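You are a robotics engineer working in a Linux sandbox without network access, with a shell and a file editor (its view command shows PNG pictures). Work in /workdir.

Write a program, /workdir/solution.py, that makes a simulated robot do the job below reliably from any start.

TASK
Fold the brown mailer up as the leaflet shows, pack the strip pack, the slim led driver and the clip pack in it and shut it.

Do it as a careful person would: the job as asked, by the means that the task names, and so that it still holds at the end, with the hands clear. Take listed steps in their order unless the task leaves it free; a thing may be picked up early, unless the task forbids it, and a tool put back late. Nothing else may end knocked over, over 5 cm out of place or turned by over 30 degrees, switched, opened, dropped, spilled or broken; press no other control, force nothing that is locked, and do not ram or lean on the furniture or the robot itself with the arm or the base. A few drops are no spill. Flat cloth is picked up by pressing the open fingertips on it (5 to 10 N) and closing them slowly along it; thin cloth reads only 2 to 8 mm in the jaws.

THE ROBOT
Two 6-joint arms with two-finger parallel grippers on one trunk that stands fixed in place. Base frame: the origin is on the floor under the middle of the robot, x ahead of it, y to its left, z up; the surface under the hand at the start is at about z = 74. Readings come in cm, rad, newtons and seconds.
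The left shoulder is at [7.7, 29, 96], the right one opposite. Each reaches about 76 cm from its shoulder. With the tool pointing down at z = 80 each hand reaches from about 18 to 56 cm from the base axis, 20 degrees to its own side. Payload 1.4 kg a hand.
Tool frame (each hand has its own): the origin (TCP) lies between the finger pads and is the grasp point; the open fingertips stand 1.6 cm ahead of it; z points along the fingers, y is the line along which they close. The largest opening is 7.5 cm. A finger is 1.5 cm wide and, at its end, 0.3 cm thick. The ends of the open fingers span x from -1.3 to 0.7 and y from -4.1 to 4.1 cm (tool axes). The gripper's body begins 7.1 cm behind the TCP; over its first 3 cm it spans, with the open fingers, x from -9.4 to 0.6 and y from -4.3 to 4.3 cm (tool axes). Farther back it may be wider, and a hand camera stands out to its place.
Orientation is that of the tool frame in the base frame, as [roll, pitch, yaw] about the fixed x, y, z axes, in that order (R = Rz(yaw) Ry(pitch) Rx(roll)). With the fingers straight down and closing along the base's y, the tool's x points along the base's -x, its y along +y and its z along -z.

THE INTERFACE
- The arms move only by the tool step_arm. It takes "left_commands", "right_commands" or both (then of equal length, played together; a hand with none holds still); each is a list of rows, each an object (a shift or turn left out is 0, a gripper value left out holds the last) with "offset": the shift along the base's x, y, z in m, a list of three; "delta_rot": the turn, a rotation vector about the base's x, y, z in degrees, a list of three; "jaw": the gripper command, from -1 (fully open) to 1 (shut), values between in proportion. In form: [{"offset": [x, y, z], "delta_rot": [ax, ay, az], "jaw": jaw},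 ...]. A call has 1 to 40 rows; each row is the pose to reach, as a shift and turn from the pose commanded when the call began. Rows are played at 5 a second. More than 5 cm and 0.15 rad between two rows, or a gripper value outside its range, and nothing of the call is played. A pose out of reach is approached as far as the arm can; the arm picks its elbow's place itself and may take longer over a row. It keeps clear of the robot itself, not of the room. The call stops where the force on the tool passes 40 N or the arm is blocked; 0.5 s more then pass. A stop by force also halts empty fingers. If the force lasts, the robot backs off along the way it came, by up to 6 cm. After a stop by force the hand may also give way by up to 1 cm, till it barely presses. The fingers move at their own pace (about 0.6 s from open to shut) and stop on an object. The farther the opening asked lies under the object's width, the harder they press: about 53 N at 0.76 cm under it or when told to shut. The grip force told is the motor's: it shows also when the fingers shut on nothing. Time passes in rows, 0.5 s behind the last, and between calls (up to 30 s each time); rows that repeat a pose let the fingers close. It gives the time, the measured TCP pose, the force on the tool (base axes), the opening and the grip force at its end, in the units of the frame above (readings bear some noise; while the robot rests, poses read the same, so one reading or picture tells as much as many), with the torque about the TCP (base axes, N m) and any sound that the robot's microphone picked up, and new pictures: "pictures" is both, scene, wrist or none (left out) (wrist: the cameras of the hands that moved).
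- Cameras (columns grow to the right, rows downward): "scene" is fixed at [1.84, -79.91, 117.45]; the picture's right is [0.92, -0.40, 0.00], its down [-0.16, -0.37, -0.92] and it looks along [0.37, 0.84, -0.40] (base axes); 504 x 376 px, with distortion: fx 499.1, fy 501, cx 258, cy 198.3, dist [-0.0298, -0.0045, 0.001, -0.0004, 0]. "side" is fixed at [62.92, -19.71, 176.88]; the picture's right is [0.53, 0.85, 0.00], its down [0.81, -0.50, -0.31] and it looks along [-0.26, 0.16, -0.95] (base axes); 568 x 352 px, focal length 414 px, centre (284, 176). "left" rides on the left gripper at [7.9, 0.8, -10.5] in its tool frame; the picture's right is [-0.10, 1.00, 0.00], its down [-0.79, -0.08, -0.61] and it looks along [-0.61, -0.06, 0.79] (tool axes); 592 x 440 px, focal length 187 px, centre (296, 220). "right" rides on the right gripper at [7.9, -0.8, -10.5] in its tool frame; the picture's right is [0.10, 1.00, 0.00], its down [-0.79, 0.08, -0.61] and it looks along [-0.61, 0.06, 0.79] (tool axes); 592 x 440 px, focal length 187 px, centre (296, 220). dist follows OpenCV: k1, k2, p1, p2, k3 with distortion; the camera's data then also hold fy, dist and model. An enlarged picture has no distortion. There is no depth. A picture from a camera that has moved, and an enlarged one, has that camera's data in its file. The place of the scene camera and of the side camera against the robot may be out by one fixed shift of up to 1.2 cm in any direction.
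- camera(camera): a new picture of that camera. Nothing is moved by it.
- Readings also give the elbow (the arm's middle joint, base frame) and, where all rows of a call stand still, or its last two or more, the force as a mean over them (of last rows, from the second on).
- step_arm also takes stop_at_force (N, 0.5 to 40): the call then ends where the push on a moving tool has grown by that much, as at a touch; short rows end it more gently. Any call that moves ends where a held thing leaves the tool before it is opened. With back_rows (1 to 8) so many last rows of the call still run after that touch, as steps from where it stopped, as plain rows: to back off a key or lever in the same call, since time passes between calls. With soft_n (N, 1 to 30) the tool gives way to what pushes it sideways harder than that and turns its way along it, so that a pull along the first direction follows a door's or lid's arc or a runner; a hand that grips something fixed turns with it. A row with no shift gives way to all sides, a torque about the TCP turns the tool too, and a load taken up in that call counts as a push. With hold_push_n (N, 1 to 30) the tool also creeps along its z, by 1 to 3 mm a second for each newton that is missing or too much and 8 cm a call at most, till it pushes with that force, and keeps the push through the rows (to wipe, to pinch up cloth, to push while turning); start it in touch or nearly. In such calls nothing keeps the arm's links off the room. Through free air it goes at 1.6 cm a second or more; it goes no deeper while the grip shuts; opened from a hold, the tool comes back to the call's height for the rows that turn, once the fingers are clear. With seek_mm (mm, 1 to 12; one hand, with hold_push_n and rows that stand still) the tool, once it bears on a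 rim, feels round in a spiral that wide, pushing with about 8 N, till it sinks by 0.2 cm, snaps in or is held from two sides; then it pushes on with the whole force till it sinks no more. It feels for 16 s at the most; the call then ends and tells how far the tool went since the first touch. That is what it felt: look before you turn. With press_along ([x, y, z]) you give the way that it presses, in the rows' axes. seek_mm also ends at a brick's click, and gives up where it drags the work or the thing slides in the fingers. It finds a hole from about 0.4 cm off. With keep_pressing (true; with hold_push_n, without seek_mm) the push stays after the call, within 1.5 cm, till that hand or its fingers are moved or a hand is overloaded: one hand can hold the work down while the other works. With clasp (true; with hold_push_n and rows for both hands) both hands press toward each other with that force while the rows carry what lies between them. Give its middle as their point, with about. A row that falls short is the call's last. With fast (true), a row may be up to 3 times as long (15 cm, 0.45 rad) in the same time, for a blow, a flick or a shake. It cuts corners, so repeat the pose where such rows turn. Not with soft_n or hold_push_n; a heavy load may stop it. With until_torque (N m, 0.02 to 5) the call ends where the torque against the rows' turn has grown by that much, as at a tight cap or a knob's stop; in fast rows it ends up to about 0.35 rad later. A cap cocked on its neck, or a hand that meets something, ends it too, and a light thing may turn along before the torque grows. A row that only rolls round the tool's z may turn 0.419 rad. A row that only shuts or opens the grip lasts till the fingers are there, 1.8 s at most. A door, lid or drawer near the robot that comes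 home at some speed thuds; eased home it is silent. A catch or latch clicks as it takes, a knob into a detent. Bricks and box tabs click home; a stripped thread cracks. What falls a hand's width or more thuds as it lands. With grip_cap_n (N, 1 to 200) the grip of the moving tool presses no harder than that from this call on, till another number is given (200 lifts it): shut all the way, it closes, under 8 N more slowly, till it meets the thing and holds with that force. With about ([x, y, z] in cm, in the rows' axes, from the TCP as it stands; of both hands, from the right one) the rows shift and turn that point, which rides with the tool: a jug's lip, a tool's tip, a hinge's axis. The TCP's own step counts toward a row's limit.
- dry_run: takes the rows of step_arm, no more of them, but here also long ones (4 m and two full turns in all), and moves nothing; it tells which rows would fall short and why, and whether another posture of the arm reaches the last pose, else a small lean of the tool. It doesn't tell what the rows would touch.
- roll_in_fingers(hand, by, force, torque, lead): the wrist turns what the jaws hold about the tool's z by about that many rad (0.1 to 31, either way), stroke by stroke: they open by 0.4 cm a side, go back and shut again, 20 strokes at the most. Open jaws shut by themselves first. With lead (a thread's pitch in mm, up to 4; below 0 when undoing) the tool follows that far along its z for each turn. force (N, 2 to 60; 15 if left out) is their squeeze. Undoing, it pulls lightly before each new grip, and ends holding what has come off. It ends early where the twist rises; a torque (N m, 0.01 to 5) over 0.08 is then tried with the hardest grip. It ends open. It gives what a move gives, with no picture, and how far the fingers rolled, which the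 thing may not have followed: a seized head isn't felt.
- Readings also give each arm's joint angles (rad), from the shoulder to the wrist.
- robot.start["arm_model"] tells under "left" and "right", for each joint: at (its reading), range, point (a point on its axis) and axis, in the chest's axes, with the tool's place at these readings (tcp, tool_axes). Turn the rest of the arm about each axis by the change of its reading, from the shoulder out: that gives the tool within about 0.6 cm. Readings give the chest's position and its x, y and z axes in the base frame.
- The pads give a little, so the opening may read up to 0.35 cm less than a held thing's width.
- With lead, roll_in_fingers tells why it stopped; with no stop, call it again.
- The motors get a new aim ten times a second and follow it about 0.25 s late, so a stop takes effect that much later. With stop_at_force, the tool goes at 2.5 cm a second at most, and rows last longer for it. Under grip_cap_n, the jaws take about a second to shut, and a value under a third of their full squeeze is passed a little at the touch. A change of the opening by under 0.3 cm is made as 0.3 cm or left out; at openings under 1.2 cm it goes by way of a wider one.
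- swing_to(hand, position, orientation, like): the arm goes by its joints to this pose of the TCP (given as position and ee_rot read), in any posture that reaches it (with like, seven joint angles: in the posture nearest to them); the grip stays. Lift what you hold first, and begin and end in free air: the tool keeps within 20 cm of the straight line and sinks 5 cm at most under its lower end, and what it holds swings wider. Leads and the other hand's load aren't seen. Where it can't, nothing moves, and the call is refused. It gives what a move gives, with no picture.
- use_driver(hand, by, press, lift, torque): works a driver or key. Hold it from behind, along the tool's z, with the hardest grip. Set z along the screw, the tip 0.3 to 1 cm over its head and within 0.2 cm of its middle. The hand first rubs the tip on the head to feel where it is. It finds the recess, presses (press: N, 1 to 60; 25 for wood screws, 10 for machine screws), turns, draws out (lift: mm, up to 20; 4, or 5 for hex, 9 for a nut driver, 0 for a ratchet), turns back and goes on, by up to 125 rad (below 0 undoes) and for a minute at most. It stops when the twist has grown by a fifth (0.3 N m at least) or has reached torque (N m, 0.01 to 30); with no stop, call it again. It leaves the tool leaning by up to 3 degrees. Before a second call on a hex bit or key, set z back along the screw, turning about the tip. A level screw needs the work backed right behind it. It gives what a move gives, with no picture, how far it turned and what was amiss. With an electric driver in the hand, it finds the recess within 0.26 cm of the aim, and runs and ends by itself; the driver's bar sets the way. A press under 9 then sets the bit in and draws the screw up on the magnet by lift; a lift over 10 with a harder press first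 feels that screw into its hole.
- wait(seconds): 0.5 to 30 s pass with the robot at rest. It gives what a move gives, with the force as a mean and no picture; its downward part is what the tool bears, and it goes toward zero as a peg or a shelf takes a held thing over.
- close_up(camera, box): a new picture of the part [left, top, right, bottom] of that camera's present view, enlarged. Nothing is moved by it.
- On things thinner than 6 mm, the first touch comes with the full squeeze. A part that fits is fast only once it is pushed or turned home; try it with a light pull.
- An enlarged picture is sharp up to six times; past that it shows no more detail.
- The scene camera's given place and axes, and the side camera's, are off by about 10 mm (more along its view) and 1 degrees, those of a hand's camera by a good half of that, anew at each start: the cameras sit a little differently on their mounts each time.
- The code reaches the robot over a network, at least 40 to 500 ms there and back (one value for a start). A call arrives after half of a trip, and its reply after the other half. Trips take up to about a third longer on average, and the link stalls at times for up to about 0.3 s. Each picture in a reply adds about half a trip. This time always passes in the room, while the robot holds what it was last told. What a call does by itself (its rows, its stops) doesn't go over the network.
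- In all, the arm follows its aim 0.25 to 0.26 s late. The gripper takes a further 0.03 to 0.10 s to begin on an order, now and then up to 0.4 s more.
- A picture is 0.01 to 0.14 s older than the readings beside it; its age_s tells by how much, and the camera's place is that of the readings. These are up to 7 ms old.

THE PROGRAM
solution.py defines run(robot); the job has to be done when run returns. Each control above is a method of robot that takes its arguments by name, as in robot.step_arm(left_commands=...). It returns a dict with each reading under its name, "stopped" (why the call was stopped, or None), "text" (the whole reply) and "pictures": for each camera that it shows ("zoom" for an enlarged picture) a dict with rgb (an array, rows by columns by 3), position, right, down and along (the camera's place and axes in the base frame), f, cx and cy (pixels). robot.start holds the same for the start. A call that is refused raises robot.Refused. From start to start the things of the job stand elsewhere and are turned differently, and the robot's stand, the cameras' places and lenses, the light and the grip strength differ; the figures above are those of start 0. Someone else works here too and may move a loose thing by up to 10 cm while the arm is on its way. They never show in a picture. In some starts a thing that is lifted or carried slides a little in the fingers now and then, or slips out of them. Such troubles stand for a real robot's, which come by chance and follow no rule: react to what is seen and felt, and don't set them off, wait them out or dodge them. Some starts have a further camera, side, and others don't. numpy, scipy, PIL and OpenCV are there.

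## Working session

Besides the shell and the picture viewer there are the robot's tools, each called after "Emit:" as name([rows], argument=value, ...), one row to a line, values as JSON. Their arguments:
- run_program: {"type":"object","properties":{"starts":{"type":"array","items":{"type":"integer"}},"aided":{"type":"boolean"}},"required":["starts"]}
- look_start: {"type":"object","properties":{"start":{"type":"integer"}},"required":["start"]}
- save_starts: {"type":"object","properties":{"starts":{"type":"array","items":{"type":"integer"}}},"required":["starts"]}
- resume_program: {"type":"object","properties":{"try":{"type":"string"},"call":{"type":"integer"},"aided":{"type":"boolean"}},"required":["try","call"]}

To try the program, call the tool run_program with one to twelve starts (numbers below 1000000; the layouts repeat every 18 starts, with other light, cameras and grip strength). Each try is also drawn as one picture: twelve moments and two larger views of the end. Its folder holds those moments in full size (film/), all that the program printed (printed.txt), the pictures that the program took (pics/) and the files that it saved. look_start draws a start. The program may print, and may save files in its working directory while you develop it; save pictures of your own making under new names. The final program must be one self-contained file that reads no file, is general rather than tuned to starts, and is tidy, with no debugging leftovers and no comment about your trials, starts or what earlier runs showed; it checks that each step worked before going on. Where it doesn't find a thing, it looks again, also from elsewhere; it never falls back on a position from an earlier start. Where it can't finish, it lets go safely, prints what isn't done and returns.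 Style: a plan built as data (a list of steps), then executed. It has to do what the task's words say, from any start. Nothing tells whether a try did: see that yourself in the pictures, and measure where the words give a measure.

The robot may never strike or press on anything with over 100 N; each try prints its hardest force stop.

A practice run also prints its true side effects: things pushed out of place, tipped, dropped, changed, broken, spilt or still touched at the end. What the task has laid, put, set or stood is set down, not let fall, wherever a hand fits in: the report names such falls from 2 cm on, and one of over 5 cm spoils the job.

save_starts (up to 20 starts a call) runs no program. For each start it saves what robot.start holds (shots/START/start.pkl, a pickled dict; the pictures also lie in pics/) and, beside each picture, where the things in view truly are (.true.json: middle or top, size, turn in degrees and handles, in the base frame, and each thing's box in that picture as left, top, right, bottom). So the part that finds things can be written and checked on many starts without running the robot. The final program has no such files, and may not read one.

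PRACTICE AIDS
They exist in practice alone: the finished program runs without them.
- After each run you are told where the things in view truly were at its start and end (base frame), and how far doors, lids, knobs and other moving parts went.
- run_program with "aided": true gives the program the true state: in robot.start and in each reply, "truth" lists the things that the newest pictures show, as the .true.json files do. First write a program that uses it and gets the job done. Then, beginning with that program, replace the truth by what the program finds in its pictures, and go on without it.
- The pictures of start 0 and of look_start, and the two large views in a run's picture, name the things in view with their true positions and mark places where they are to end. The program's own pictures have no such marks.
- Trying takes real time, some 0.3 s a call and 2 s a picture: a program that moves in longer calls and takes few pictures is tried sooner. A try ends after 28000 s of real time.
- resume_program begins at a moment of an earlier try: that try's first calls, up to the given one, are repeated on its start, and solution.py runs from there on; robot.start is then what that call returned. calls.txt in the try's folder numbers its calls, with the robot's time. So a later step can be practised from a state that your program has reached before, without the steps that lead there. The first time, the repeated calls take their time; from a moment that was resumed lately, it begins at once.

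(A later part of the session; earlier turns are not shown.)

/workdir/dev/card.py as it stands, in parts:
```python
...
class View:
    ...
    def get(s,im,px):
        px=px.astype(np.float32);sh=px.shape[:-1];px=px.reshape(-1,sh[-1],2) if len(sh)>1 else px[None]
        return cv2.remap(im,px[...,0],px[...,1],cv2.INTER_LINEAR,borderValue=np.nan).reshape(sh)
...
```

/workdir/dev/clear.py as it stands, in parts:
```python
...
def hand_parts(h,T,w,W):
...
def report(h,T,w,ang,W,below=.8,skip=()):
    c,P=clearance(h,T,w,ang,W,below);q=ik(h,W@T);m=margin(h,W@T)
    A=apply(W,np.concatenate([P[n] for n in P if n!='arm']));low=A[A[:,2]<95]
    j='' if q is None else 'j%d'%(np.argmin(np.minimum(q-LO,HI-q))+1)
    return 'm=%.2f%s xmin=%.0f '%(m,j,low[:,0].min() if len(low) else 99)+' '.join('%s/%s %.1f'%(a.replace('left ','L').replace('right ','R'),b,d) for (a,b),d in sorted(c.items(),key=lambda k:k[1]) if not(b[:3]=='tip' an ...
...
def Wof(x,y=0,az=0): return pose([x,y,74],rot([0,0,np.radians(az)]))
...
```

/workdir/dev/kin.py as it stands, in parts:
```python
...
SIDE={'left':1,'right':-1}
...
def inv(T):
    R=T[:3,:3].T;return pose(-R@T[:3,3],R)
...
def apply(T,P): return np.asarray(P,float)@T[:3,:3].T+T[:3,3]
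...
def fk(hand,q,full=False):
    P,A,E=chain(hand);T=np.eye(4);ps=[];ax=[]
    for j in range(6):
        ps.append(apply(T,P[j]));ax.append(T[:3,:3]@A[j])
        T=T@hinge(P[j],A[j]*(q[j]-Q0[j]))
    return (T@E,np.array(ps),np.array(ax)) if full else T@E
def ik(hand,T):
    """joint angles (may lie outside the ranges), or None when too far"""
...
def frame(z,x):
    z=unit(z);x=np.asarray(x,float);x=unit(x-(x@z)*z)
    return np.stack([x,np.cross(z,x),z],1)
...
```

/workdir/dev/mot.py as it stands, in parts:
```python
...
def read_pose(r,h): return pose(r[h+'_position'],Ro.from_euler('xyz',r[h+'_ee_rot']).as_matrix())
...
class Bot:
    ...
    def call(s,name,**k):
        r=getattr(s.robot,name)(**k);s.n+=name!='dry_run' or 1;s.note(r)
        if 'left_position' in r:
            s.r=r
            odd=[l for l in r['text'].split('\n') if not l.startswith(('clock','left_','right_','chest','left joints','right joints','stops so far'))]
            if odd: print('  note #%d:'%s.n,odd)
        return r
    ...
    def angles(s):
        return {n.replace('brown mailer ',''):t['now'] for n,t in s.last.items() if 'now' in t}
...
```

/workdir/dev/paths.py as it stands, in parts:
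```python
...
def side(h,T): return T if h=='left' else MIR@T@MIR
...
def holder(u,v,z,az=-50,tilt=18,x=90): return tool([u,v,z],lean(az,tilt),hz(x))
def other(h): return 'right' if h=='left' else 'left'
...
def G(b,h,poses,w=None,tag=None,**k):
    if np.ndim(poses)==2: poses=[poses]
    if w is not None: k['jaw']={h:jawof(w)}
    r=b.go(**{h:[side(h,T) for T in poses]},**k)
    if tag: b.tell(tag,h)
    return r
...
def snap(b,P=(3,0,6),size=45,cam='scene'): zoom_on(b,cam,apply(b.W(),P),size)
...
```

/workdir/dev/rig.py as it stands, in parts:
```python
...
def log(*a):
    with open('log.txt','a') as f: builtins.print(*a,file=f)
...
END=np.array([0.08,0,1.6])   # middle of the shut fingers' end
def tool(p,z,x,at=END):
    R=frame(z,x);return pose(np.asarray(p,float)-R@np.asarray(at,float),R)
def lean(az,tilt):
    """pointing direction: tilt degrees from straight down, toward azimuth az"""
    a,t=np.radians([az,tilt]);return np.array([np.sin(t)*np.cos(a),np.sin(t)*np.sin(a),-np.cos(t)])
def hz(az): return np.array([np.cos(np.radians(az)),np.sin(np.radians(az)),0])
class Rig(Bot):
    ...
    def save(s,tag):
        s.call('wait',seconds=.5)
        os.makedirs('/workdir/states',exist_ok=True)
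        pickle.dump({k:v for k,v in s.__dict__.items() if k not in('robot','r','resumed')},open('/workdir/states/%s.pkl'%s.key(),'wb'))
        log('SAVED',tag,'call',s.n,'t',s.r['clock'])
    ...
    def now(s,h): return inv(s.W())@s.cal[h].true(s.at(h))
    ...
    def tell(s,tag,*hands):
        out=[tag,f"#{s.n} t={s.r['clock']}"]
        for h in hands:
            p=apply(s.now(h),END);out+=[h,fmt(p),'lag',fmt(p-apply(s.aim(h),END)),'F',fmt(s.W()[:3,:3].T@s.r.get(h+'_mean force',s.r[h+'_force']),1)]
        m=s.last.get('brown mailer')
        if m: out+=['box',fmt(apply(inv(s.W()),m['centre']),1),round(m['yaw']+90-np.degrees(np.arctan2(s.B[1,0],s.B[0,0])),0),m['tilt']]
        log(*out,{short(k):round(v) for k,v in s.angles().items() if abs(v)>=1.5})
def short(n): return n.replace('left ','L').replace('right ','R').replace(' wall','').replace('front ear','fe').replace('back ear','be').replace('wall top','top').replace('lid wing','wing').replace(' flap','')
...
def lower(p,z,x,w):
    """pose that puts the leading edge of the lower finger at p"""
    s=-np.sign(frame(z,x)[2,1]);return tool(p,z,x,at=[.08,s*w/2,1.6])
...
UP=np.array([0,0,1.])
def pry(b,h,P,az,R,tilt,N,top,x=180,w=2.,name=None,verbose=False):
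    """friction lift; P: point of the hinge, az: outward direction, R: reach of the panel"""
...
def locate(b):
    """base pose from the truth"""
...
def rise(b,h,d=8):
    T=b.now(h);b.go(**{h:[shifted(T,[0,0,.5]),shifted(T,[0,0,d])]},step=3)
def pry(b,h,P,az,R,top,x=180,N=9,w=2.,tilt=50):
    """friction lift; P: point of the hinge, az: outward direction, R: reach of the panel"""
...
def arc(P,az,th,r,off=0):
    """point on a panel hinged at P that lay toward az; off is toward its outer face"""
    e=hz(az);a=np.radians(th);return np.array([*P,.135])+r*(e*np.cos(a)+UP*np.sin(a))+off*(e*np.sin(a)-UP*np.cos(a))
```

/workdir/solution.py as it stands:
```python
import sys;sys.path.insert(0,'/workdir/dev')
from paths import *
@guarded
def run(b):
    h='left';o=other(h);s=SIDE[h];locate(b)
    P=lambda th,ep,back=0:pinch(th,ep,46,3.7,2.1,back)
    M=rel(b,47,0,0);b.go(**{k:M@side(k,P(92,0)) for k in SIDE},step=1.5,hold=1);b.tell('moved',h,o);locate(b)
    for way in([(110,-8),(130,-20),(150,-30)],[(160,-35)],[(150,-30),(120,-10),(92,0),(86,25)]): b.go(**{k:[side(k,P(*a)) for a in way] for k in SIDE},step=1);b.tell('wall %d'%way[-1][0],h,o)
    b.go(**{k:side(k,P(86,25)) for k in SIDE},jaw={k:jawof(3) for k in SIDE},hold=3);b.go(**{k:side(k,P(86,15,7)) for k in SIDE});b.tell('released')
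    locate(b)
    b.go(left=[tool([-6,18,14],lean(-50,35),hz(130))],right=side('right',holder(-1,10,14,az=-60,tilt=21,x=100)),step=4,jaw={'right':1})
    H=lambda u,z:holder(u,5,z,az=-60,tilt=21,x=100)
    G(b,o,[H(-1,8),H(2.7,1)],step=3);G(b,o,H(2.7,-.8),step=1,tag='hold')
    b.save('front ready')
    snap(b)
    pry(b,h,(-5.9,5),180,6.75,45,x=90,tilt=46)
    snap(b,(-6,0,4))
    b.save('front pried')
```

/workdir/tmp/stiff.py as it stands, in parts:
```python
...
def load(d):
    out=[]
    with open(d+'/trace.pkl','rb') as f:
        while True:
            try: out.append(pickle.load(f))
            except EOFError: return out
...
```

```bash
cd /workdir && ./L; ./P zoom 2 1
```

```text
/workdir/runs/029_start2/
state off by [0.0, 0.01, 0.0, -0.02, -0.02, 0.01, 0.01]
resumed /workdir/states/105.6_41.53_12.64_79.49_42.13_-13.07_79.37.pkl
box at [36.3, -0.37] 0.6
moved #43 t=108.1 left [16.6, 11.87, 3.86] lag [0.0, 0.1, 0.03] F [-4.2, -0.9, 1.5] right [16.23, -11.4, 4.05] lag [-0.12, 0.0, 0.22] F [-3.8, 0.3, 1.4] box [10.5, 0.4, 0.4] -2.0 2 {'back': 89}
box at [46.8, 0.09] -0.7
wall 150 #44 t=111.1 left [3.19, 11.28, 3.0] lag [-0.03, -0.03, 0.11] F [2.3, 2.1, 0.6] right [2.92, -11.17, 2.99] lag [-0.3, 0.13, 0.1] F [3.1, -2.9, -0.5] box [-0.5, 0.0, 0.3] -0.0 1 {'Lbe': -29, 'Rbe': -28}
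wall 160 #45 t=112.2 left [2.95, 11.12, 3.29] lag [0.12, -0.09, 0.76] F [0.8, 8.7, 10.7] right [2.65, -11.01, 3.22] lag [-0.18, 0.2, 0.69] F [1.4, -8.7, 8.6] box [-0.5, 0.0, 0.6] -0.0 4 {'Lbe': -32, 'Rbe': -31}
  !! out of range left -0.21 [51.52, 12.59, 79.65]
ABORT
at #45 t=112.2 left [2.95, 11.12, 3.29] lag [0.12, -0.09, 0.76] F [0.8, 8.7, 10.7] right [2.65, -11.01, 3.22] lag [-0.18, 0.2, 0.69] F [1.4, -8.7, 8.6] box [-0.5, 0.0, 0.6] -0.0 4 {'Lbe': -32, 'Rbe': -31}
['068_zoom.png']
```

```bash
cd /workdir && sed -i 's/(92,0),(86,25)\]/(92,0),(86,5)]/; s/P(86,25)/P(86,5)/; s/P(86,15,7)/P(86,0,7)/; s/\[(160,-35)\]/[(157,-34)]/' solution.py
```

```text
(no output)
```

Emit:
resume_program(try="027_start2", call=42, aided=true)

```text
start 2: the program ran to its end; ended at 147 s after 20 calls; force stops 0; side effects: mailer is still touched; picture: runs/030_start2/film.png
truly, at the start (base frame, cm): brown mailer middle [36.3, 6.1, 74.1], turned -97.0 degrees; strip pack middle [26.1, -25.4, 74.8], turned -113.0 degrees; brown mailer inside top [36.7, 6.0, 74.3], turned -97.0 degrees; slim led driver middle [41.6, 39.9, 74.9], turned -89.0 degrees; clip pack middle [58.9, 34.8, 74.8], turned 174.0 degrees; brown mailer right front ear middle [25.9, -4.9, 74.1], turned to -0.0 degrees (shut 90.0, open 0.0); blue plug middle [26.3, 65.8, 74.7], turned -90.0 degrees; brown mailer right outer wall middle [34.8, -7.0, 74.1], turned to -0.0 degrees (shut 90.0, open 0.0); brown mailer right wall top middle [34.4, -10.7, 74.1], turned to 0.0 degrees (shut 90.0, open 0.0); brown mailer right inner wall middle [33.9, -14.3, 74.1], turned to 0.0 degrees (shut 90.0, open 0.0); brown mailer front wall middle [27.2, 7.1, 74.1], turned to 0.0 degrees (shut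 90.0, open 0.0); blue test lead middle [40.7, 65.7, 74.3]; brown mailer right back ear middle [44.0, -7.0, 74.1], turned to 0.0 degrees (shut 90.0, open 0.0); brown mailer back wall middle [45.5, 5.0, 74.1], turned to -0.0 degrees (shut 90.0, open 0.0); brown mailer left front ear middle [28.7, 19.2, 74.1], turned to -0.0 degrees (shut 90.0, open 0.0); brown mailer right lid wing middle [53.3, -7.2, 74.1], turned to 0.0 degrees (shut 90.0, open 0.0)
truly, at the end (base frame, cm): brown mailer middle [47.4, 0.3, 74.1], turned -94.0 degrees; strip pack middle [25.9, -26.6, 74.8], turned -119.0 degrees; brown mailer inside top [47.8, 0.3, 74.3], turned -94.0 degrees; clip pack middle [58.9, 34.8, 74.8], turned 174.0 degrees; brown mailer back wall middle [54.2, -0.1, 77.4], turned to 74.4 degrees (shut 90.0, open 0.0); brown mailer right outer wall middle [46.6, -12.8, 74.2], turned to 0.1 degrees (shut 90.0, open 0.0); brown mailer right back ear middle [53.5, -12.2, 77.2], turned to -2.9 degrees (shut 90.0, open 0.0); brown mailer front wall middle [38.2, 0.9, 74.2], turned to 1.0 degrees (shut 90.0, open 0.0); brown mailer left front ear middle [39.1, 13.0, 74.2], turned to 0.2 degrees (shut 90.0, open 0.0); brown mailer right wall top middle [46.3, -16.5, 74.2], turned to -0.0 degrees (shut 90.0, open 0.0); brown mailer right front ear middle [37.5, -11.2, 74.2], turned to 0.7 degrees (shut 90.0, open 0.0); brown mailer lid middle [56.7, -0.3, 86.1], turned to -0.2 degrees (shut 90.0, open 0.0); brown mailer right lid wing middle [55.9, -11.4, 86.2], turned to 0.0 degrees (shut 90.0, open 0.0); brown mailer right inner wall middle [46.1, -20.1, 74.2], turned to -0.0 degrees (shut 90.0, open 0.0); brown mailer left outer wall middle [48.3, 13.5, 74.2], turned to 0.0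 degrees (shut 90.0, open 0.0); brown mailer left back ear middle [55.0, 12.0, 77.2], turned to -0.9 degrees (shut 90.0, open 0.0)
truly, parts that move: brown mailer right front ear turns from 90 (shut) to 0 (open) degrees: -0 at the start, -0 to 0.7 on the way, 0.7 at the end; brown mailer right outer wall turns from 90 (shut) to 0 (open) degrees: -0 at the start, -0 to 0.7 on the way, 0.1 at the end; brown mailer right wall top turns from 90 (shut) to 0 (open) degrees: 0 at the start, 0 to 0 on the way, -0 at the end; brown mailer right inner wall turns from 90 (shut) to 0 (open) degrees: 0 at the start, 0 to 0 on the way, -0 at the end; brown mailer front wall turns from 90 (shut) to 0 (open) degrees: 0 at the start, 0 to 1.1 on the way, 1 at the end; brown mailer right back ear turns from 90 (shut) to 0 (open) degrees: 0 at the start, -31.1 to 4.6 on the way, -2.9 at the end; brown mailer back wall turns from 90 (shut) to 0 (open) degrees: -0 at the start, -0 to 89.4 on the way, 74.4 at the end; brown mailer left front ear turns from 90 (shut) to 0 (open) degrees: -0 at the start, -0 to 0.2 on the way, 0.2 at the end
```

```bash
cd /workdir && ./L; ./P zoom 2 1
```

```text
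/workdir/runs/030_start2/
state off by [0.0, 0.01, 0.0, -0.02, -0.02, 0.01, 0.01]
resumed /workdir/states/105.6_41.53_12.64_79.49_42.13_-13.07_79.37.pkl
box at [36.3, -0.37] 0.6
moved #43 t=108.1 left [16.6, 11.86, 3.82] lag [0.0, 0.08, -0.01] F [-3.6, -0.5, 1.6] right [16.26, -11.35, 4.02] lag [-0.09, 0.05, 0.19] F [-5.3, 0.3, 1.3] box [10.5, 0.4, 0.4] -1.0 2 {'back': 89}
box at [46.8, 0.09] -0.6
wall 150 #44 t=111.1 left [3.21, 11.26, 2.98] lag [-0.02, -0.05, 0.09] F [2.2, 2.4, 0.9] right [2.92, -11.2, 2.97] lag [-0.3, 0.11, 0.08] F [3.2, -2.7, -0.6] box [-0.5, 0.0, 0.3] -0.0 1 {'Lbe': -29, 'Rbe': -29}
wall 157 #45 t=112.2 left [2.96, 11.16, 3.23] lag [0.01, -0.08, 0.57] F [2.3, 7.2, 7.1] right [2.68, -11.05, 3.18] lag [-0.27, 0.18, 0.52] F [1.1, -8.1, 7.5] box [-0.6, 0.0, 0.5] 1.0 3 {'Lbe': -32, 'Rbe': -31}
wall 86 #46 t=116.0 left [5.96, 11.74, 3.59] lag [-0.02, 0.16, -0.25] F [-5.1, -0.1, 1.3] right [5.98, -11.7, 3.71] lag [0.0, -0.12, -0.13] F [-4.2, 0.5, 0.3] box [-0.1, 0.0, 0.2] -0.0 0 {'Lbe': 4, 'Rbe': 5, 'back': 86}
released #48 t=119.0 box [-0.2, 0.0, 0.1] -0.0 0 {'Rbe': -3}
box at [46.6, 0.13] -1.1
hold #51 t=128.2 right [2.67, -5.05, 0.03] lag [-0.03, -0.05, 0.83] F [-5.5, -2.8, 15.6] box [0.0, -0.0, 0.1] 0.0 0 {'back': 77, 'Rbe': -3}
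SAVED front ready call 52 t 129.5
push #57 t=137.2 left [-10.74, 5.5, 1.03] lag [-0.47, 0.5, -0.27] F [-3.3, 1.9, 0.4] box [0.8, 0.2, 0.1] -3.0 0 {'back': 74, 'Rbe': -3}
top #58 t=141.9 left [-8.56, 4.94, 5.23] lag [0.01, -0.06, 0.1] F [-3.1, 3.6, 1.2] box [0.8, 0.2, 0.1] -3.0 0 {'back': 74, 'Rbe': -3}
off #59 t=144.9 box [0.8, 0.2, 0.1] -3.0 0 {'back': 74, 'Rbe': -3}
SAVED front pried call 62 t 146.9
['078_zoom.png', '087_zoom.png']
```

View /workdir/tmp/a.png

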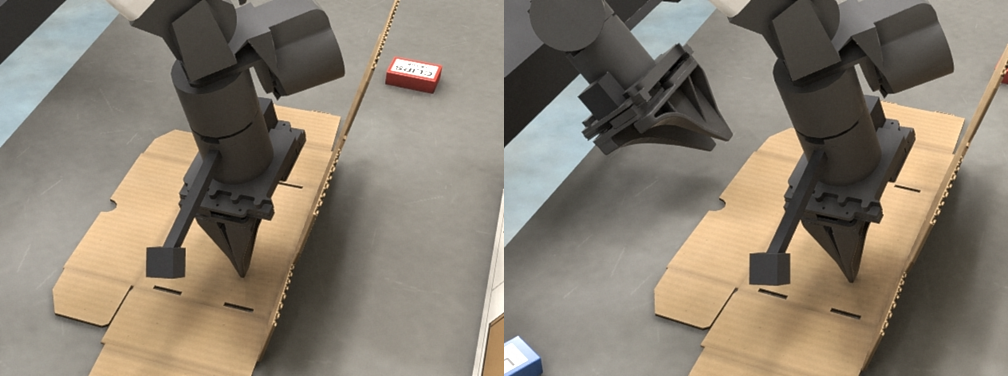

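```bash
cd /workdir && cat >> dev/paths.py <<'E'
def bear(b,h,H,N=26):
    """H(z): holder pose with its tip at height z"""
    G(b,h,H(-.6),step=1,hold=1);z=-.6
    for i in range(2):
        F=b.r.get(h+'_mean force',b.r[h+'_force'])[2];lag=apply(b.now(h),END)[2]-z
        if abs(F-N)<3: break
        z-=np.clip((N-F)*lag/max(F,5),-.5,.8);G(b,h,H(z),step=1,hold=1)
    b.tell('bear',h)
E
cat > solution.py <<'E'
import sys;sys.path.insert(0,'/workdir/dev')
from paths import *
@guarded
def run(b):
    h='left';o=other(h);s=SIDE[h];locate(b)
    H=lambda z:holder(2.4,4,z,az=-60,tilt=22,x=100)
    rise(b,o,1.5);G(b,o,H(1));bear(b,o,H)
    pry(b,h,(-5.9,-2.5),180,6.75,45,x=90,tilt=46)
    b.tell('o',o)
    b.save('front pried')
    T=lambda th,r,az,tilt,v=4:tool(arc((-5.9,v),180,th,r,.3),lean(az,tilt),hz(90+az))
    G(b,h,[T(20,8.5,0,46)],0,hold=2)
    G(b,h,[T(6,7.5,0,46),T(7,5.5,0,46)],0,'under',step=1)
    for way in([(20,5.2,0,46),(40,5.2,0,48),(60,5.2,-5,50)],[(80,5.3,-10,50),(100,5.4,-20,50)],[(115,5.5,-20,48),(130,5.5,-25,46)],[(145,5.5,-30,42)],[(158,5.5,-30,42)],[(168,5.5,-30,42)]):
        G(b,h,[T(*a) for a in way],0,'push %d'%way[-1][0],step=1,hold=1)
    snap(b,(-3,0,4))
    b.call('wait',seconds=8);b.tell('waited',h,o)
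    G(b,h,[T(*a) for a in [(145,5.5,-30,42),(120,5.5,-25,46),(100,5.5,-20,48),(80,5.5,-10,48),(60,6,-10,48)]],0,'back',step=1.5)
    b.call('wait',seconds=8);b.tell('waited',h,o);b.cam('scene');b.tell('')
    b.save('front done')
E
echo
```

```text
(no output)
```

Emit:
resume_program(try="030_start2", call=62, aided=true)

```text
start 2: the program ran to its end; ended at 162 s after 10 calls; force stops 0; side effects: mailer is still touched; picture: runs/031_start2/film.png
truly, at the start (base frame, cm): brown mailer middle [36.3, 6.1, 74.1], turned -97.0 degrees; strip pack middle [26.1, -25.4, 74.8], turned -113.0 degrees; brown mailer inside top [36.7, 6.0, 74.3], turned -97.0 degrees; slim led driver middle [41.6, 39.9, 74.9], turned -89.0 degrees; clip pack middle [58.9, 34.8, 74.8], turned 174.0 degrees; brown mailer right front ear middle [25.9, -4.9, 74.1], turned to -0.0 degrees (shut 90.0, open 0.0); blue plug middle [26.3, 65.8, 74.7], turned -90.0 degrees; brown mailer right outer wall middle [34.8, -7.0, 74.1], turned to -0.0 degrees (shut 90.0, open 0.0); brown mailer right wall top middle [34.4, -10.7, 74.1], turned to 0.0 degrees (shut 90.0, open 0.0); brown mailer right inner wall middle [33.9, -14.3, 74.1], turned to 0.0 degrees (shut 90.0, open 0.0); brown mailer front wall middle [27.2, 7.1, 74.1], turned to 0.0 degrees (shut 90.0, open 0.0); blue test lead middle [40.7, 65.7, 74.3]; brown mailer right back ear middle [44.0, -7.0, 74.1], turned to 0.0 degrees (shut 90.0, open 0.0); brown mailer back wall middle [45.5, 5.0, 74.1], turned to -0.0 degrees (shut 90.0, open 0.0); brown mailer left front ear middle [28.7, 19.2, 74.1], turned to -0.0 degrees (shut 90.0, open 0.0); brown mailer right lid wing middle [53.3, -7.2, 74.1], turned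 to 0.0 degrees (shut 90.0, open 0.0)
truly, at the end (base frame, cm): brown mailer middle [48.2, 0.5, 74.1], turned -94.0 degrees; strip pack middle [25.9, -26.6, 74.8], turned -119.0 degrees; brown mailer inside top [48.6, 0.5, 74.3], turned -94.0 degrees; clip pack middle [58.9, 34.8, 74.8], turned 174.0 degrees; brown mailer back wall middle [55.0, 0.1, 77.4], turned to 72.9 degrees (shut 90.0, open 0.0); brown mailer front wall middle [39.0, 1.1, 74.2], turned to 0.6 degrees (shut 90.0, open 0.0); brown mailer right outer wall middle [47.3, -12.6, 74.1], turned to 0.0 degrees (shut 90.0, open 0.0); brown mailer right back ear middle [54.4, -12.0, 77.2], turned to -3.0 degrees (shut 90.0, open 0.0); brown mailer right front ear middle [38.3, -11.0, 74.2], turned to 0.7 degrees (shut 90.0, open 0.0); brown mailer right wall top middle [47.1, -16.3, 74.2], turned to -0.0 degrees (shut 90.0, open 0.0); brown mailer lid middle [57.7, -0.1, 86.0], turned to -0.2 degrees (shut 90.0, open 0.0); brown mailer right lid wing middle [57.0, -11.2, 86.1], turned to 0.0 degrees (shut 90.0, open 0.0); brown mailer right inner wall middle [46.9, -19.9, 74.2], turned to -0.0 degrees (shut 90.0, open 0.0); brown mailer left front ear middle [39.8, 13.2, 74.2], turned to 0.2 degrees (shut 90.0, open 0.0); brown mailer left back ear middle [55.8, 12.2, 77.2], turned to -1.0 degrees (shut 90.0, open 0.0); brown mailer left outer wall middle [49.0, 13.7, 74.2], turned to 0.1 degrees (shut 90.0, open 0.0)
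truly, parts that move: brown mailer right front ear turns from 90 (shut) to 0 (open) degrees: -0 at the start, -0 to 0.7 on the way, 0.7 at the end; brown mailer right outer wall turns from 90 (shut) to 0 (open) degrees: -0 at the start, -0 to 0.7 on the way, 0 at the end; brown mailer right wall top turns from 90 (shut) to 0 (open) degrees: 0 at the start, 0 to 0 on the way, -0 at the end; brown mailer right inner wall turns from 90 (shut) to 0 (open) degrees: 0 at the start, 0 to 0 on the way, -0 at the end; brown mailer front wall turns from 90 (shut) to 0 (open) degrees: 0 at the start, 0 to 1.1 on the way, 0.6 at the end; brown mailer right back ear turns from 90 (shut) to 0 (open) degrees: 0 at the start, -31.1 to 4.6 on the way, -3 at the end; brown mailer back wall turns from 90 (shut) to 0 (open) degrees: -0 at the start, -0 to 89.4 on the way, 72.9 at the end; brown mailer left front ear turns from 90 (shut) to 0 (open) degrees: -0 at the start, -0 to 0.2 on the way, 0.2 at the end
```

```bash
cd /workdir && ./L; ./P 'zoom|scene' 2 1
```

```text
/workdir/runs/031_start2/
state off by [0.0, 0.01, 0.03, -0.01, -0.03, 0.02, 0.02]
resumed /workdir/states/146.9_32.4_4.92_79.58_48.79_-4.43_76.27.pkl
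box at [47.4, 0.3] -3.6
bear #66 t=151.4 right [2.36, -4.04, -0.12] lag [-0.04, -0.04, 1.23] F [-6.0, -5.0, 23.7] box [-0.0, -0.0, 0.1] -0.0 0 {'back': 74, 'Rbe': -3}
push #69 t=156.9 left [-10.88, -2.34, 1.0] lag [-0.61, 0.16, -0.29] F [-7.0, 2.5, 4.0] box [0.7, 0.2, 0.1] -0.0 0 {'back': 73, 'Rbe': -3}
  note #70: ['left hand out of reach, approached as far as the arm can: row 20 (row 20: the arm would meet the other arm; short by 0.6 cm and 0.07 rad)']
  stopped: None
ABORT
at #70 t=161.6 left [-8.82, -2.59, 5.0] lag [0.0, 0.0, 0.0] F [-3.0, 2.2, 1.7] right [3.07, -3.74, -0.05] lag [0.67, 0.26, 1.3] F [-4.0, -2.1, 19.6] box [0.8, 0.3, 0.1] -0.0 0 {'back': 73, 'Rbe': -3}
['100_scene.png', '101_zoom.png']
```

```bash
cd /workdir && cat > tmp/k.py <<'E'
import sys,glob,pickle;sys.path.insert(0,'/workdir/dev')
from paths import *
X={h:[] for h in SIDE}
for f in sorted(glob.glob('runs/0[12][0-9]_start2/trace.pkl')+glob.glob('runs/03*/trace.pkl')):
    with open(f,'rb') as g:
        while 1:
            try: n,cmd,r=pickle.load(g)
            except EOFError: break
            for h in SIDE:
                T=read_pose(r,h);q=ik(h,T);qc=ik(h,cmd[h])
                if q is None or qc is None: continue
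                _,ps,ax=fk(h,q,True);F=np.array(r[h+'_force']);M=np.array(r[h+'_ft_torque'])
                tau=np.array([a@(np.cross((T[:3,3]-p)/100,F)+M) for p,a in zip(ps,ax)])
                X[h].append(np.r_[q-qc,tau,np.linalg.norm(F)])
for h in SIDE:
    A=np.array(X[h]);print(h,len(A))
    for j in range(6):
        d,t=A[:,j],A[:,6+j];m=np.abs(d)<.2
        for it in range(4):
            k=np.polyfit(d[m],t[m],1);res=t-np.polyval(k,d);m=np.abs(res)<3*res[m].std()
        print(j+1,fmt(k,3),'res',round(res[m].std(),3),'range dq',fmt(np.percentile(d[m],[0,100]),3),'free dq sd',round(d[A[:,12]<6].std(),4))
E
python3 tmp/k.py
```

```text
left 247
1 [305.69, 0.028] res 0.618 range dq [-0.014, 0.007] free dq sd 0.0026
2 [281.855, -0.108] res 1.475 range dq [-0.03, 0.011] free dq sd 0.0056
3 [134.89, -0.958] res 1.472 range dq [-0.011, 0.024] free dq sd 0.0062
4 [15.812, 0.023] res 0.602 range dq [-0.062, 0.103] free dq sd 0.0095
5 [13.689, -0.007] res 0.249 range dq [-0.051, 0.139] free dq sd 0.019
6 [10.77, -0.029] res 0.095 range dq [-0.032, 0.149] free dq sd 0.0142
right 247
1 [260.648, -0.167] res 0.609 range dq [-0.015, 0.008] free dq sd 0.0024
2 [347.091, -0.409] res 0.896 range dq [-0.027, 0.008] free dq sd 0.0051
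3 [244.648, -0.134] res 0.866 range dq [-0.02, 0.011] free dq sd 0.0056
4 [12.261, 0.021] res 0.363 range dq [-0.016, 0.089] free dq sd 0.01
5 [14.112, -0.031] res 0.196 range dq [-0.086, 0.092] free dq sd 0.0107
6 [10.22, -0.004] res 0.071 range dq [-0.035, 0.127] free dq sd 0.0104
```

```bash
cd /workdir && cat >> tmp/k.py <<'E'
np.set_printoptions(linewidth=200,suppress=True,precision=3)
for h in SIDE:
    A=np.array(X[h]);A=A[A[:,12]>12];A=A[np.unique(np.round(A[:,:6],3),axis=0,return_index=True)[1]]
    print(h);print(np.c_[A[:,:6]*1000,A[:,6:]].round(1)[::max(1,len(A)//14)])
E
python3 tmp/k.py | tail -42
```

```text
5 [14.112, -0.031] res 0.196 range dq [-0.086, 0.092] free dq sd 0.0107
6 [10.22, -0.004] res 0.071 range dq [-0.035, 0.127] free dq sd 0.0104
left
[[-14.   -5.6  -2.7   1.7  63.7 -17.6  -4.   -2.6  -2.7  -0.5   1.2  -0.2  17.6]
 [-12.7  -4.2   5.5   0.6  36.7  -9.2  -5.2  -1.7  -1.6  -0.5   1.1  -0.3  12.3]
 [-12.3 -23.2   1.6   1.8 -14.2 148.5  -5.   -5.7  -0.9  -0.6   0.2   1.6  25.9]
 [-10.1 -16.1   5.8 101.7 138.9 -30.9  -3.7  -8.4  -3.7   1.4   2.   -0.5  30.7]
 [ -9.6  -7.4  -2.5   6.8 -25.7  67.4  -3.6  -3.3  -1.4  -0.1  -0.1   0.8  13.8]
 [-10.3  -2.9  -9.    0.6  36.6  -3.6  -3.9  -3.1  -2.8  -0.6   0.8  -0.2  13.7]
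 [ -8.3 -16.9   1.7  64.1  94.  -11.7  -2.6  -9.3  -5.1   0.7   1.2  -0.2  31.2]
 [ -5.7 -28.7  -5.6  52.7 -20.1  -4.3  -1.8 -10.4  -5.2   0.7  -0.4   0.   31.7]
 [ -5.7 -28.5  -5.6  52.4 -20.1  -4.3  -1.6  -9.9  -4.6   0.9  -0.3  -0.1  30.6]
 [ -4.9 -29.7  -3.8  50.3 -18.6  -4.6  -2.1 -10.   -4.7   0.9  -0.2  -0.   31.1]
 [ -5.4 -29.9  -3.2  49.5 -19.5  -4.   -1.2  -9.9  -4.8   0.8  -0.5   0.   30.2]
 [ -5.1 -29.   -5.6  52.9 -20.1  -3.7  -1.8  -9.9  -4.7   0.9  -0.3  -0.   30.8]
 [ -5.1 -28.7  -4.8  49.6 -18.3  -5.9  -1.3  -9.7  -4.5   0.9  -0.5  -0.   30.1]
 [ -5.3 -28.8  -4.9  50.8 -18.7  -6.   -1.3  -9.5  -4.4   0.9  -0.5   0.   29.7]
 [ -5.3 -28.9  -5.3  52.5 -20.1  -3.9  -1.7  -9.9  -4.8   0.8  -0.4   0.   30.3]
 [ -5.3 -29.2  -4.1  50.2 -18.6  -5.   -1.7  -9.7  -4.6   0.9  -0.3  -0.   30.2]
 [ -5.2 -29.1  -4.4  50.5 -18.7  -5.9  -1.5  -9.4  -4.2   1.   -0.3  -0.   29.4]
 [ -4.2 -10.7   1.8  39.6  74.8 -20.8  -1.6  -2.3   0.5   1.7   1.   -0.4  12.6]
 [ -2.9 -12.9   1.1  53.  -11.1   7.   -0.6  -8.1  -3.9   1.   -0.2  -0.   27.5]
 [  1.1 -16.6   1.9  11.2   0.2   3.7  -0.1  -3.6  -1.    1.   -0.2   0.1  13.4]
 [  2.7  -6.7   3.3  31.5  -7.7  13.1  -0.9  -5.8  -3.1   0.6  -0.   -0.   23.5]]
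right
[[-15.1 -23.1  -0.3   5.8 -34.  126.7  -4.6  -5.5   0.3  -0.6  -0.2   1.4  27.8]
 [ -9.4  -3.2   1.9   8.2  30.3  -1.5  -3.9  -1.4  -0.7   0.    0.8  -0.1  15.4]
 [ -5.9 -24.5 -11.8  43.6 -13.1  -7.8  -2.1  -8.8  -3.8   0.6  -0.2  -0.1  24.6]
 [ -6.3 -23.4 -13.7  45.5 -14.5  -7.   -2.5  -9.3  -4.    0.6  -0.2  -0.1  25.8]
 [ -6.4 -16.4 -10.1  32.5 -12.2  -4.4  -1.2  -6.2  -2.4   0.6  -0.3  -0.   16.8]
 [ -4.7 -20.7 -11.2  38.  -10.7  -2.9  -1.   -7.1  -2.7   0.9  -0.4  -0.   19. ]
 [ -5.4 -19.5 -13.4  40.4 -13.6  -3.2  -1.6  -7.7  -3.4   0.6  -0.3  -0.   19.7]
 [ -5.4 -19.3 -13.3  40.1 -13.6  -3.2  -1.9  -7.9  -3.8   0.2  -0.2  -0.   19.4]
 [ -3.8 -15.  -11.7  35.6  -7.1  -5.5  -1.3  -6.   -2.3   0.6  -0.2  -0.1  17. ]
 [ -2.6 -21.7 -10.5  42.7 -14.9  -6.3  -1.7  -8.6  -4.    0.5  -0.3  -0.1  22.9]
 [ -0.6 -27.4  -5.1  33.9  -0.1   0.2  -0.3  -9.6  -3.5   0.6   0.2   0.1  25. ]
 [ -0.2 -24.4  -5.4   3.   10.4   2.7   0.   -8.6  -3.9  -0.2   0.1   0.   20.2]
 [  0.3 -13.4 -11.4  12.5   8.4   4.9  -0.6  -5.8  -2.7  -0.1   0.2  -0.   13.8]
 [  1.7 -17.5  -9.   29.2  15.1   2.3   1.1  -6.5  -2.3   0.4   0.1   0.1  22.2]
 [  2.2 -17.4  -8.6  27.4  16.9   2.7   0.8  -6.8  -2.6   0.2   0.3  -0.   22.6]
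 [  1.7 -15.  -11.5  31.6   7.4   6.2   1.   -6.6  -2.8   0.1  -0.3   0.1  16.3]
 [  5.1 -17.3  -7.7  31.7  14.3   3.8   0.8  -6.4  -2.3   0.5   0.2  -0.   18.9]]
```

```bash
cd /workdir && cat >> dev/paths.py <<'E'
KQ=np.array([330,340,320,15,14,10.5])*100
def load(b,h,T,F,at=END):
    """the aim that makes the tool, lying at T, exert the force F at its point at (left-hand terms)"""
    W=b.W();A=W@side(h,T);F=W[:3,:3]@(np.array(F,float)*[1,SIDE[h],1]);q=ik(h,A);_,ps,ax=fk(h,q,True)
    p=apply(A,np.array(at)*[1,SIDE[h],1])
    return side(h,inv(W)@fk(h,q+np.cross(ax,p-ps)@F/KQ))
def bear(b,h,H,F=(0,0,-27)):
    """H(z): holder pose with its tip at height z"""
    G(b,h,[H(.3),load(b,h,H(.15),[0,0,-8]),load(b,h,H(.15),F)],step=1,hold=1);b.tell('bear',h)
def pry(b,h,P,az,R,top,x=180,N=9,w=2.,tilt=50,k=.07):
    """friction lift (left-hand terms); P: point of the hinge, az: outward direction, R: reach of the panel; k: N per degree"""
    e=hz(az);P=np.array([*P,.135]);s=-np.sign(frame(lean(az+180,tilt),hz(x))[2,1]);edge=[.08,s*w/2,1.6]
    def at(th,N,r=R,lift=1):
        z=lean(az+180,tilt-max(0,th-20));a=np.radians(th)
        d=e*np.cos(a)+UP*np.sin(a);n=UP*np.cos(a)-e*np.sin(a)
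        return load(b,h,tool(P+r*d,z,hz(x),edge),-N*d+lift*k*max(th,0)*n,edge)
    F=lambda p:lower(p,lean(az+180,tilt),hz(x),w)
    G(b,h,[F(P+(R+1.5)*e+5*UP)],w,step=4)
    G(b,h,[F(P+(R+.8)*e+.7*UP),F(P+(R+.8)*e-.2*UP)],step=1.5)
    G(b,h,[F(P+(R-.3)*e-.15*UP),at(-6,N)],step=.3,tag='push')
    G(b,h,[at(th,N) for th in range(0,top+1,5)],step=.4,tag='top')
    G(b,h,[at(top-15,0,R,0),at(top-20,0,R+1.5,0)],step=.5,tag='off')
E
cat > tmp/c1.py <<'E'
import sys;sys.path.insert(0,'/workdir/dev')
from paths import *
from clear import *
from scipy.spatial import cKDTree
W=Wof(47.4,.3,-3.6)
H=side('right',holder(3.07,3.74,0,az=-60,tilt=22,x=100));P=hand_parts('right',H,0,W)
T=tool([-8.82,-2.59,5],lean(0,25),hz(90));Q=hand_parts('left',T,2,W)
print(sorted((round(cKDTree(P[a]).query(Q[c])[0].min(),1),a,c) for a in P for c in Q)[:6])
E
python3 tmp/c1.py
```

```text
[(np.float64(0.9), 'arm', 'j5'), (np.float64(3.9), 'arm', 'j4'), (np.float64(4.7), 'j4', 'j5'), (np.float64(5.3), 'rail', 'fin+'), (np.float64(5.5), 'arm', 'arm'), (np.float64(5.5), 'rail', 'tip+')]
```

```bash
cd /workdir && cat > tmp/c1.py <<'E'
import sys;sys.path.insert(0,'/workdir/dev')
from paths import *
from clear import *
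from scipy.spatial import cKDTree
W=Wof(47)
def g(P,Q): return sorted((round(float(cKDTree(P[a]).query(Q[c])[0].min()),1),a,c) for a in P for c in Q)[:2]
for hv,az,tilt in((3,-62,23),(4,-62,23)):
  H=side('right',holder(2.5,hv,0.2,az=az,tilt=tilt,x=105));P=hand_parts('right',H,0,W)
  print('pry',g(P,hand_parts('left',tool([-10,2.3,5],lean(0,25),hz(90)),2,W)))
  for th,r,az,tilt in [(60,5.2,-5,50),(100,5.4,-20,50),(130,5.5,-28,48),(152,5.5,-35,45)]:
    T=tool(arc((-5.9,3.5),180,th,r,.3),lean(az,tilt),hz(90+az));print(th,g(P,hand_parts('left',T,0,W)),report('left',T,0,{'front':th},W,.6,('front',)))
E
python3 tmp/c1.py
```

```text
pry [(2.1, 'arm', 'j5'), (3.6, 'j4', 'j5')]
60 [(8.3, 'rail', 'fin+'), (8.3, 'rail', 'tip+')] m=0.84j3 xmin=17 front/fin+ 0.1 front/fin- 0.4
100 [(5.4, 'rail', 'fin+'), (5.4, 'rail', 'tip+')] m=0.73j3 xmin=19 front/fin+ 0.6
130 [(3.9, 'rail', 'fin+'), (4.0, 'rail', 'rail')] m=0.69j6 xmin=21 
152 [(2.3, 'rail', 'rail'), (3.0, 'rail', 'fin+')] m=0.56j6 xmin=24 
pry [(2.5, 'arm', 'j5'), (3.2, 'j4', 'j5')]
60 [(8.7, 'rail', 'fin+'), (8.7, 'rail', 'tip+')] m=0.84j3 xmin=17 front/fin+ 0.1 front/fin- 0.4
100 [(5.8, 'rail', 'fin+'), (5.8, 'rail', 'tip+')] m=0.73j3 xmin=19 front/fin+ 0.6
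130 [(4.3, 'rail', 'fin+'), (4.5, 'rail', 'rail')] m=0.69j6 xmin=21 
152 [(2.9, 'rail', 'rail'), (3.5, 'rail', 'fin+')] m=0.56j6 xmin=24 
```

```bash
cd /workdir && cat > solution.py <<'E'
import sys;sys.path.insert(0,'/workdir/dev')
from paths import *
@guarded
def run(b):
    h='left';o=other(h);s=SIDE[h];locate(b)
    H=lambda z:holder(2.4,3,z,az=-60,tilt=23,x=103)
    rise(b,o,1.5);G(b,o,H(1));bear(b,o,H,(-4,0,-27))
    pry(b,h,(-5.9,3),180,6.75,45,x=90,tilt=46)
    b.tell('o',o)
    b.save('front pried')
    T=lambda th,r,az,tilt,v=3.5:tool(arc((-5.9,v),180,th,r,.3),lean(az,tilt),hz(90+az))
    def L(th,*a):
        t=np.radians(th);return load(b,h,T(th,*a),min(.07*th,3+.035*th)*np.array([np.sin(t),0,np.cos(t)]))
    G(b,h,[T(20,8.5,0,46)],0,hold=2)
    G(b,h,[T(6,7.5,0,46),T(7,5.5,0,46)],0,'under',step=1)
    for way in([(20,5.2,0,46),(40,5.2,0,48),(60,5.2,-5,50)],[(80,5.3,-10,50),(100,5.4,-20,50)],[(115,5.5,-24,49),(130,5.5,-28,48)],[(145,5.5,-35,45)],[(155,5.5,-35,45)],[(165,5.5,-35,45)]):
        G(b,h,[L(*a) for a in way],0,'push %d'%way[-1][0],step=1,hold=1)
    snap(b,(-3,0,4))
    b.call('wait',seconds=8);b.tell('waited',h,o)
    G(b,h,[T(*a) for a in [(145,5.5,-35,45),(120,5.5,-25,46),(100,5.5,-20,48),(80,5.5,-10,48),(60,6,-10,48)]],0,'back',step=1.5)
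    b.call('wait',seconds=8);b.tell('waited',h,o);b.cam('scene');b.tell('')
    b.save('front done')
E
echo
```

```text
(no output)
```

Emit:
resume_program(try="030_start2", call=52, aided=true)

```text
start 2: the program ran to its end; ended at 147 s after 9 calls; force stops 0; side effects: mailer is still touched; picture: runs/032_start2/film.png
truly, at the start (base frame, cm): brown mailer middle [36.3, 6.1, 74.1], turned -97.0 degrees; strip pack middle [26.1, -25.4, 74.8], turned -113.0 degrees; brown mailer inside top [36.7, 6.0, 74.3], turned -97.0 degrees; slim led driver middle [41.6, 39.9, 74.9], turned -89.0 degrees; clip pack middle [58.9, 34.8, 74.8], turned 174.0 degrees; brown mailer right front ear middle [25.9, -4.9, 74.1], turned to -0.0 degrees (shut 90.0, open 0.0); blue plug middle [26.3, 65.8, 74.7], turned -90.0 degrees; brown mailer right outer wall middle [34.8, -7.0, 74.1], turned to -0.0 degrees (shut 90.0, open 0.0); brown mailer right wall top middle [34.4, -10.7, 74.1], turned to 0.0 degrees (shut 90.0, open 0.0); brown mailer right inner wall middle [33.9, -14.3, 74.1], turned to 0.0 degrees (shut 90.0, open 0.0); brown mailer front wall middle [27.2, 7.1, 74.1], turned to 0.0 degrees (shut 90.0, open 0.0); blue test lead middle [40.7, 65.7, 74.3]; brown mailer right back ear middle [44.0, -7.0, 74.1], turned to 0.0 degrees (shut 90.0, open 0.0); brown mailer back wall middle [45.5, 5.0, 74.1], turned to -0.0 degrees (shut 90.0, open 0.0); brown mailer left front ear middle [28.7, 19.2, 74.1], turned to -0.0 degrees (shut 90.0, open 0.0); brown mailer right lid wing middle [53.3, -7.2, 74.1], turned to 0.0 degrees (shut 90.0, open 0.0)
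truly, at the end (base frame, cm): brown mailer middle [46.6, 0.1, 74.1], turned -91.0 degrees; strip pack middle [25.9, -26.6, 74.8], turned -119.0 degrees; brown mailer inside top [47.0, 0.1, 74.3], turned -91.0 degrees; slim led driver middle [41.6, 39.9, 74.9], turned -89.0 degrees; clip pack middle [58.9, 34.8, 74.8], turned 174.0 degrees; brown mailer back wall middle [53.3, 0.0, 77.4], turned to 77.1 degrees (shut 90.0, open 0.0); brown mailer front wall middle [37.4, 0.3, 74.1], turned to 0.0 degrees (shut 90.0, open 0.0); brown mailer right outer wall middle [46.4, -13.1, 74.2], turned to 0.2 degrees (shut 90.0, open 0.0); brown mailer right back ear middle [53.1, -12.1, 77.3], turned to -2.9 degrees (shut 90.0, open 0.0); brown mailer left front ear middle [37.8, 12.4, 74.2], turned to 0.2 degrees (shut 90.0, open 0.0); brown mailer lid middle [55.3, 0.0, 86.3], turned to -0.2 degrees (shut 90.0, open 0.0); brown mailer right wall top middle [46.3, -16.8, 74.2], turned to -0.0 degrees (shut 90.0, open 0.0); brown mailer right front ear middle [37.3, -11.8, 74.2], turned to 0.7 degrees (shut 90.0, open 0.0); brown mailer right lid wing middle [55.1, -11.2, 86.3], turned to 0.0 degrees (shut 90.0, open 0.0); brown mailer left outer wall middle [46.9, 13.3, 74.2], turned to 0.0 degrees (shut 90.0, open 0.0); brown mailer right inner wall middle [46.2, -20.4, 74.2], turned to -0.0 degrees (shut 90.0, open 0.0)
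truly, parts that move: brown mailer right front ear turns from 90 (shut) to 0 (open) degrees: -0 at the start, -0 to 0.7 on the way, 0.7 at the end; brown mailer right outer wall turns from 90 (shut) to 0 (open) degrees: -0 at the start, -0 to 0.7 on the way, 0.2 at the end; brown mailer right wall top turns from 90 (shut) to 0 (open) degrees: 0 at the start, 0 to 0 on the way, -0 at the end; brown mailer right inner wall turns from 90 (shut) to 0 (open) degrees: 0 at the start, 0 to 0 on the way, -0 at the end; brown mailer front wall turns from 90 (shut) to 0 (open) degrees: 0 at the start, 0 to 1.1 on the way, 0 at the end; brown mailer right back ear turns from 90 (shut) to 0 (open) degrees: 0 at the start, -31.1 to 4.6 on the way, -2.9 at the end; brown mailer back wall turns from 90 (shut) to 0 (open) degrees: -0 at the start, -0 to 89.4 on the way, 77.1 at the end; brown mailer left front ear turns from 90 (shut) to 0 (open) degrees: -0 at the start, -0 to 0.2 on the way, 0.2 at the end
```

```bash
cd /workdir && ./L; ./P 'zoom|scene' 2 1
```

```text
/workdir/runs/032_start2/
state off by [0.0, 0.03, 0.01, -0.01, -0.03, 0.01, 0.03]
resumed /workdir/states/129.5_40.11_18.76_89.83_48.35_-4.58_76.23.pkl
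box at [46.6, 0.11] -1.1
bear #55 t=134.3 right [1.36, -3.49, -0.61] lag [4.76, 2.43, 2.27] F [2.1, 0.1, 25.0] box [0.0, -0.0, 0.1] 0.0 0 {'back': 77, 'Rbe': -3}
push #58 t=141.1 left [-11.56, 3.17, 1.0] lag [-1.06, 0.49, -0.62] F [-13.5, 1.5, 8.9] box [0.0, -0.0, 0.1] 0.0 0 {'back': 77, 'Rbe': -3}
  note #59: ['left hand out of reach, approached as far as the arm can: row 24 (row 24: the arm would meet the other arm; short by 0.4 cm and 0.035 rad)']
  stopped: None
ABORT
at #59 t=146.7 left [-7.95, 2.28, 5.99] lag [0.0, 0.0, 0.0] F [-1.7, 2.7, 1.5] right [1.36, -3.5, -0.61] lag [4.76, 2.42, 2.27] F [2.3, -1.2, 25.0] box [0.0, -0.0, 0.1] 0.0 0 {'back': 77, 'Rbe': -3}
['087_scene.png', '088_zoom.png']
```

```bash
cd /workdir && cat > solution.py <<'E'
import sys;sys.path.insert(0,'/workdir/dev')
from paths import *
def test(b,h,P,az,R,tilt,N,x,name,w=2.):
    e=hz(az);P=np.array([*P,.135]);z=lean(az+180,tilt);s=-np.sign(frame(z,hz(x))[2,1]);edge=[.08,s*w/2,1.6]
    T=lambda r,hh:tool(P*[1,1,0]+r*e+hh*UP,z,hz(x),edge)
    def say(tag):
        p=apply(side(h,b.now(h)),edge);F=b.W()[:3,:3].T@b.r.get(h+'_mean force',b.r[h+'_force'])
        log('  ',tag,'r %.2f z %.2f'%((p-P)@e,p[2]),'F',fmt(F,1),{short(k):round(v,1) for k,v in b.angles().items() if name in k},fmt(apply(inv(b.W()),b.last['brown mailer']['centre'])[:2],1))
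    log('tilt',tilt,'N',N)
    G(b,h,[T(R+1,4)],w,step=3);G(b,h,[T(R+.7,.8),T(R+.7,-.1)],step=1,hold=1);say('down')
    G(b,h,[load(b,h,T(R,-.1),-2*e,edge)],step=.3,hold=1);say('touch')
    G(b,h,[load(b,h,T(R,-.1),-N*e,edge)],step=.5,hold=1);say('load')
    for hh in (.3,.7,1.3): G(b,h,[load(b,h,T(R,hh),-N*e,edge)],step=.3,hold=1);say('lift %.1f'%hh)
    G(b,h,[T(R,.6),T(R+1,.6),T(R+1,4)],step=1);say('off')
@guarded
def run(b):
    h='left';o=other(h);s=SIDE[h];locate(b)
    H=lambda z:holder(1,2,z,az=-70,tilt=18,x=100)
    rise(b,o,1.5);G(b,o,H(1));G(b,o,H(-1.2),step=1,hold=1,tag='hold')
    for tilt,N in((10,7),(28,7),(46,7)): test(b,h,(-5.9,8),180,6.75,tilt,N,90,'front wall')
    G(b,h,tool([-6,22,8],lean(-90,10),hz(160)))
    for tilt,N in((10,6),(28,6),(46,6)): test(b,h,(0,9.84),90,13.99,tilt,N,180,'left inner')
E
echo
```

```text
(no output)
```

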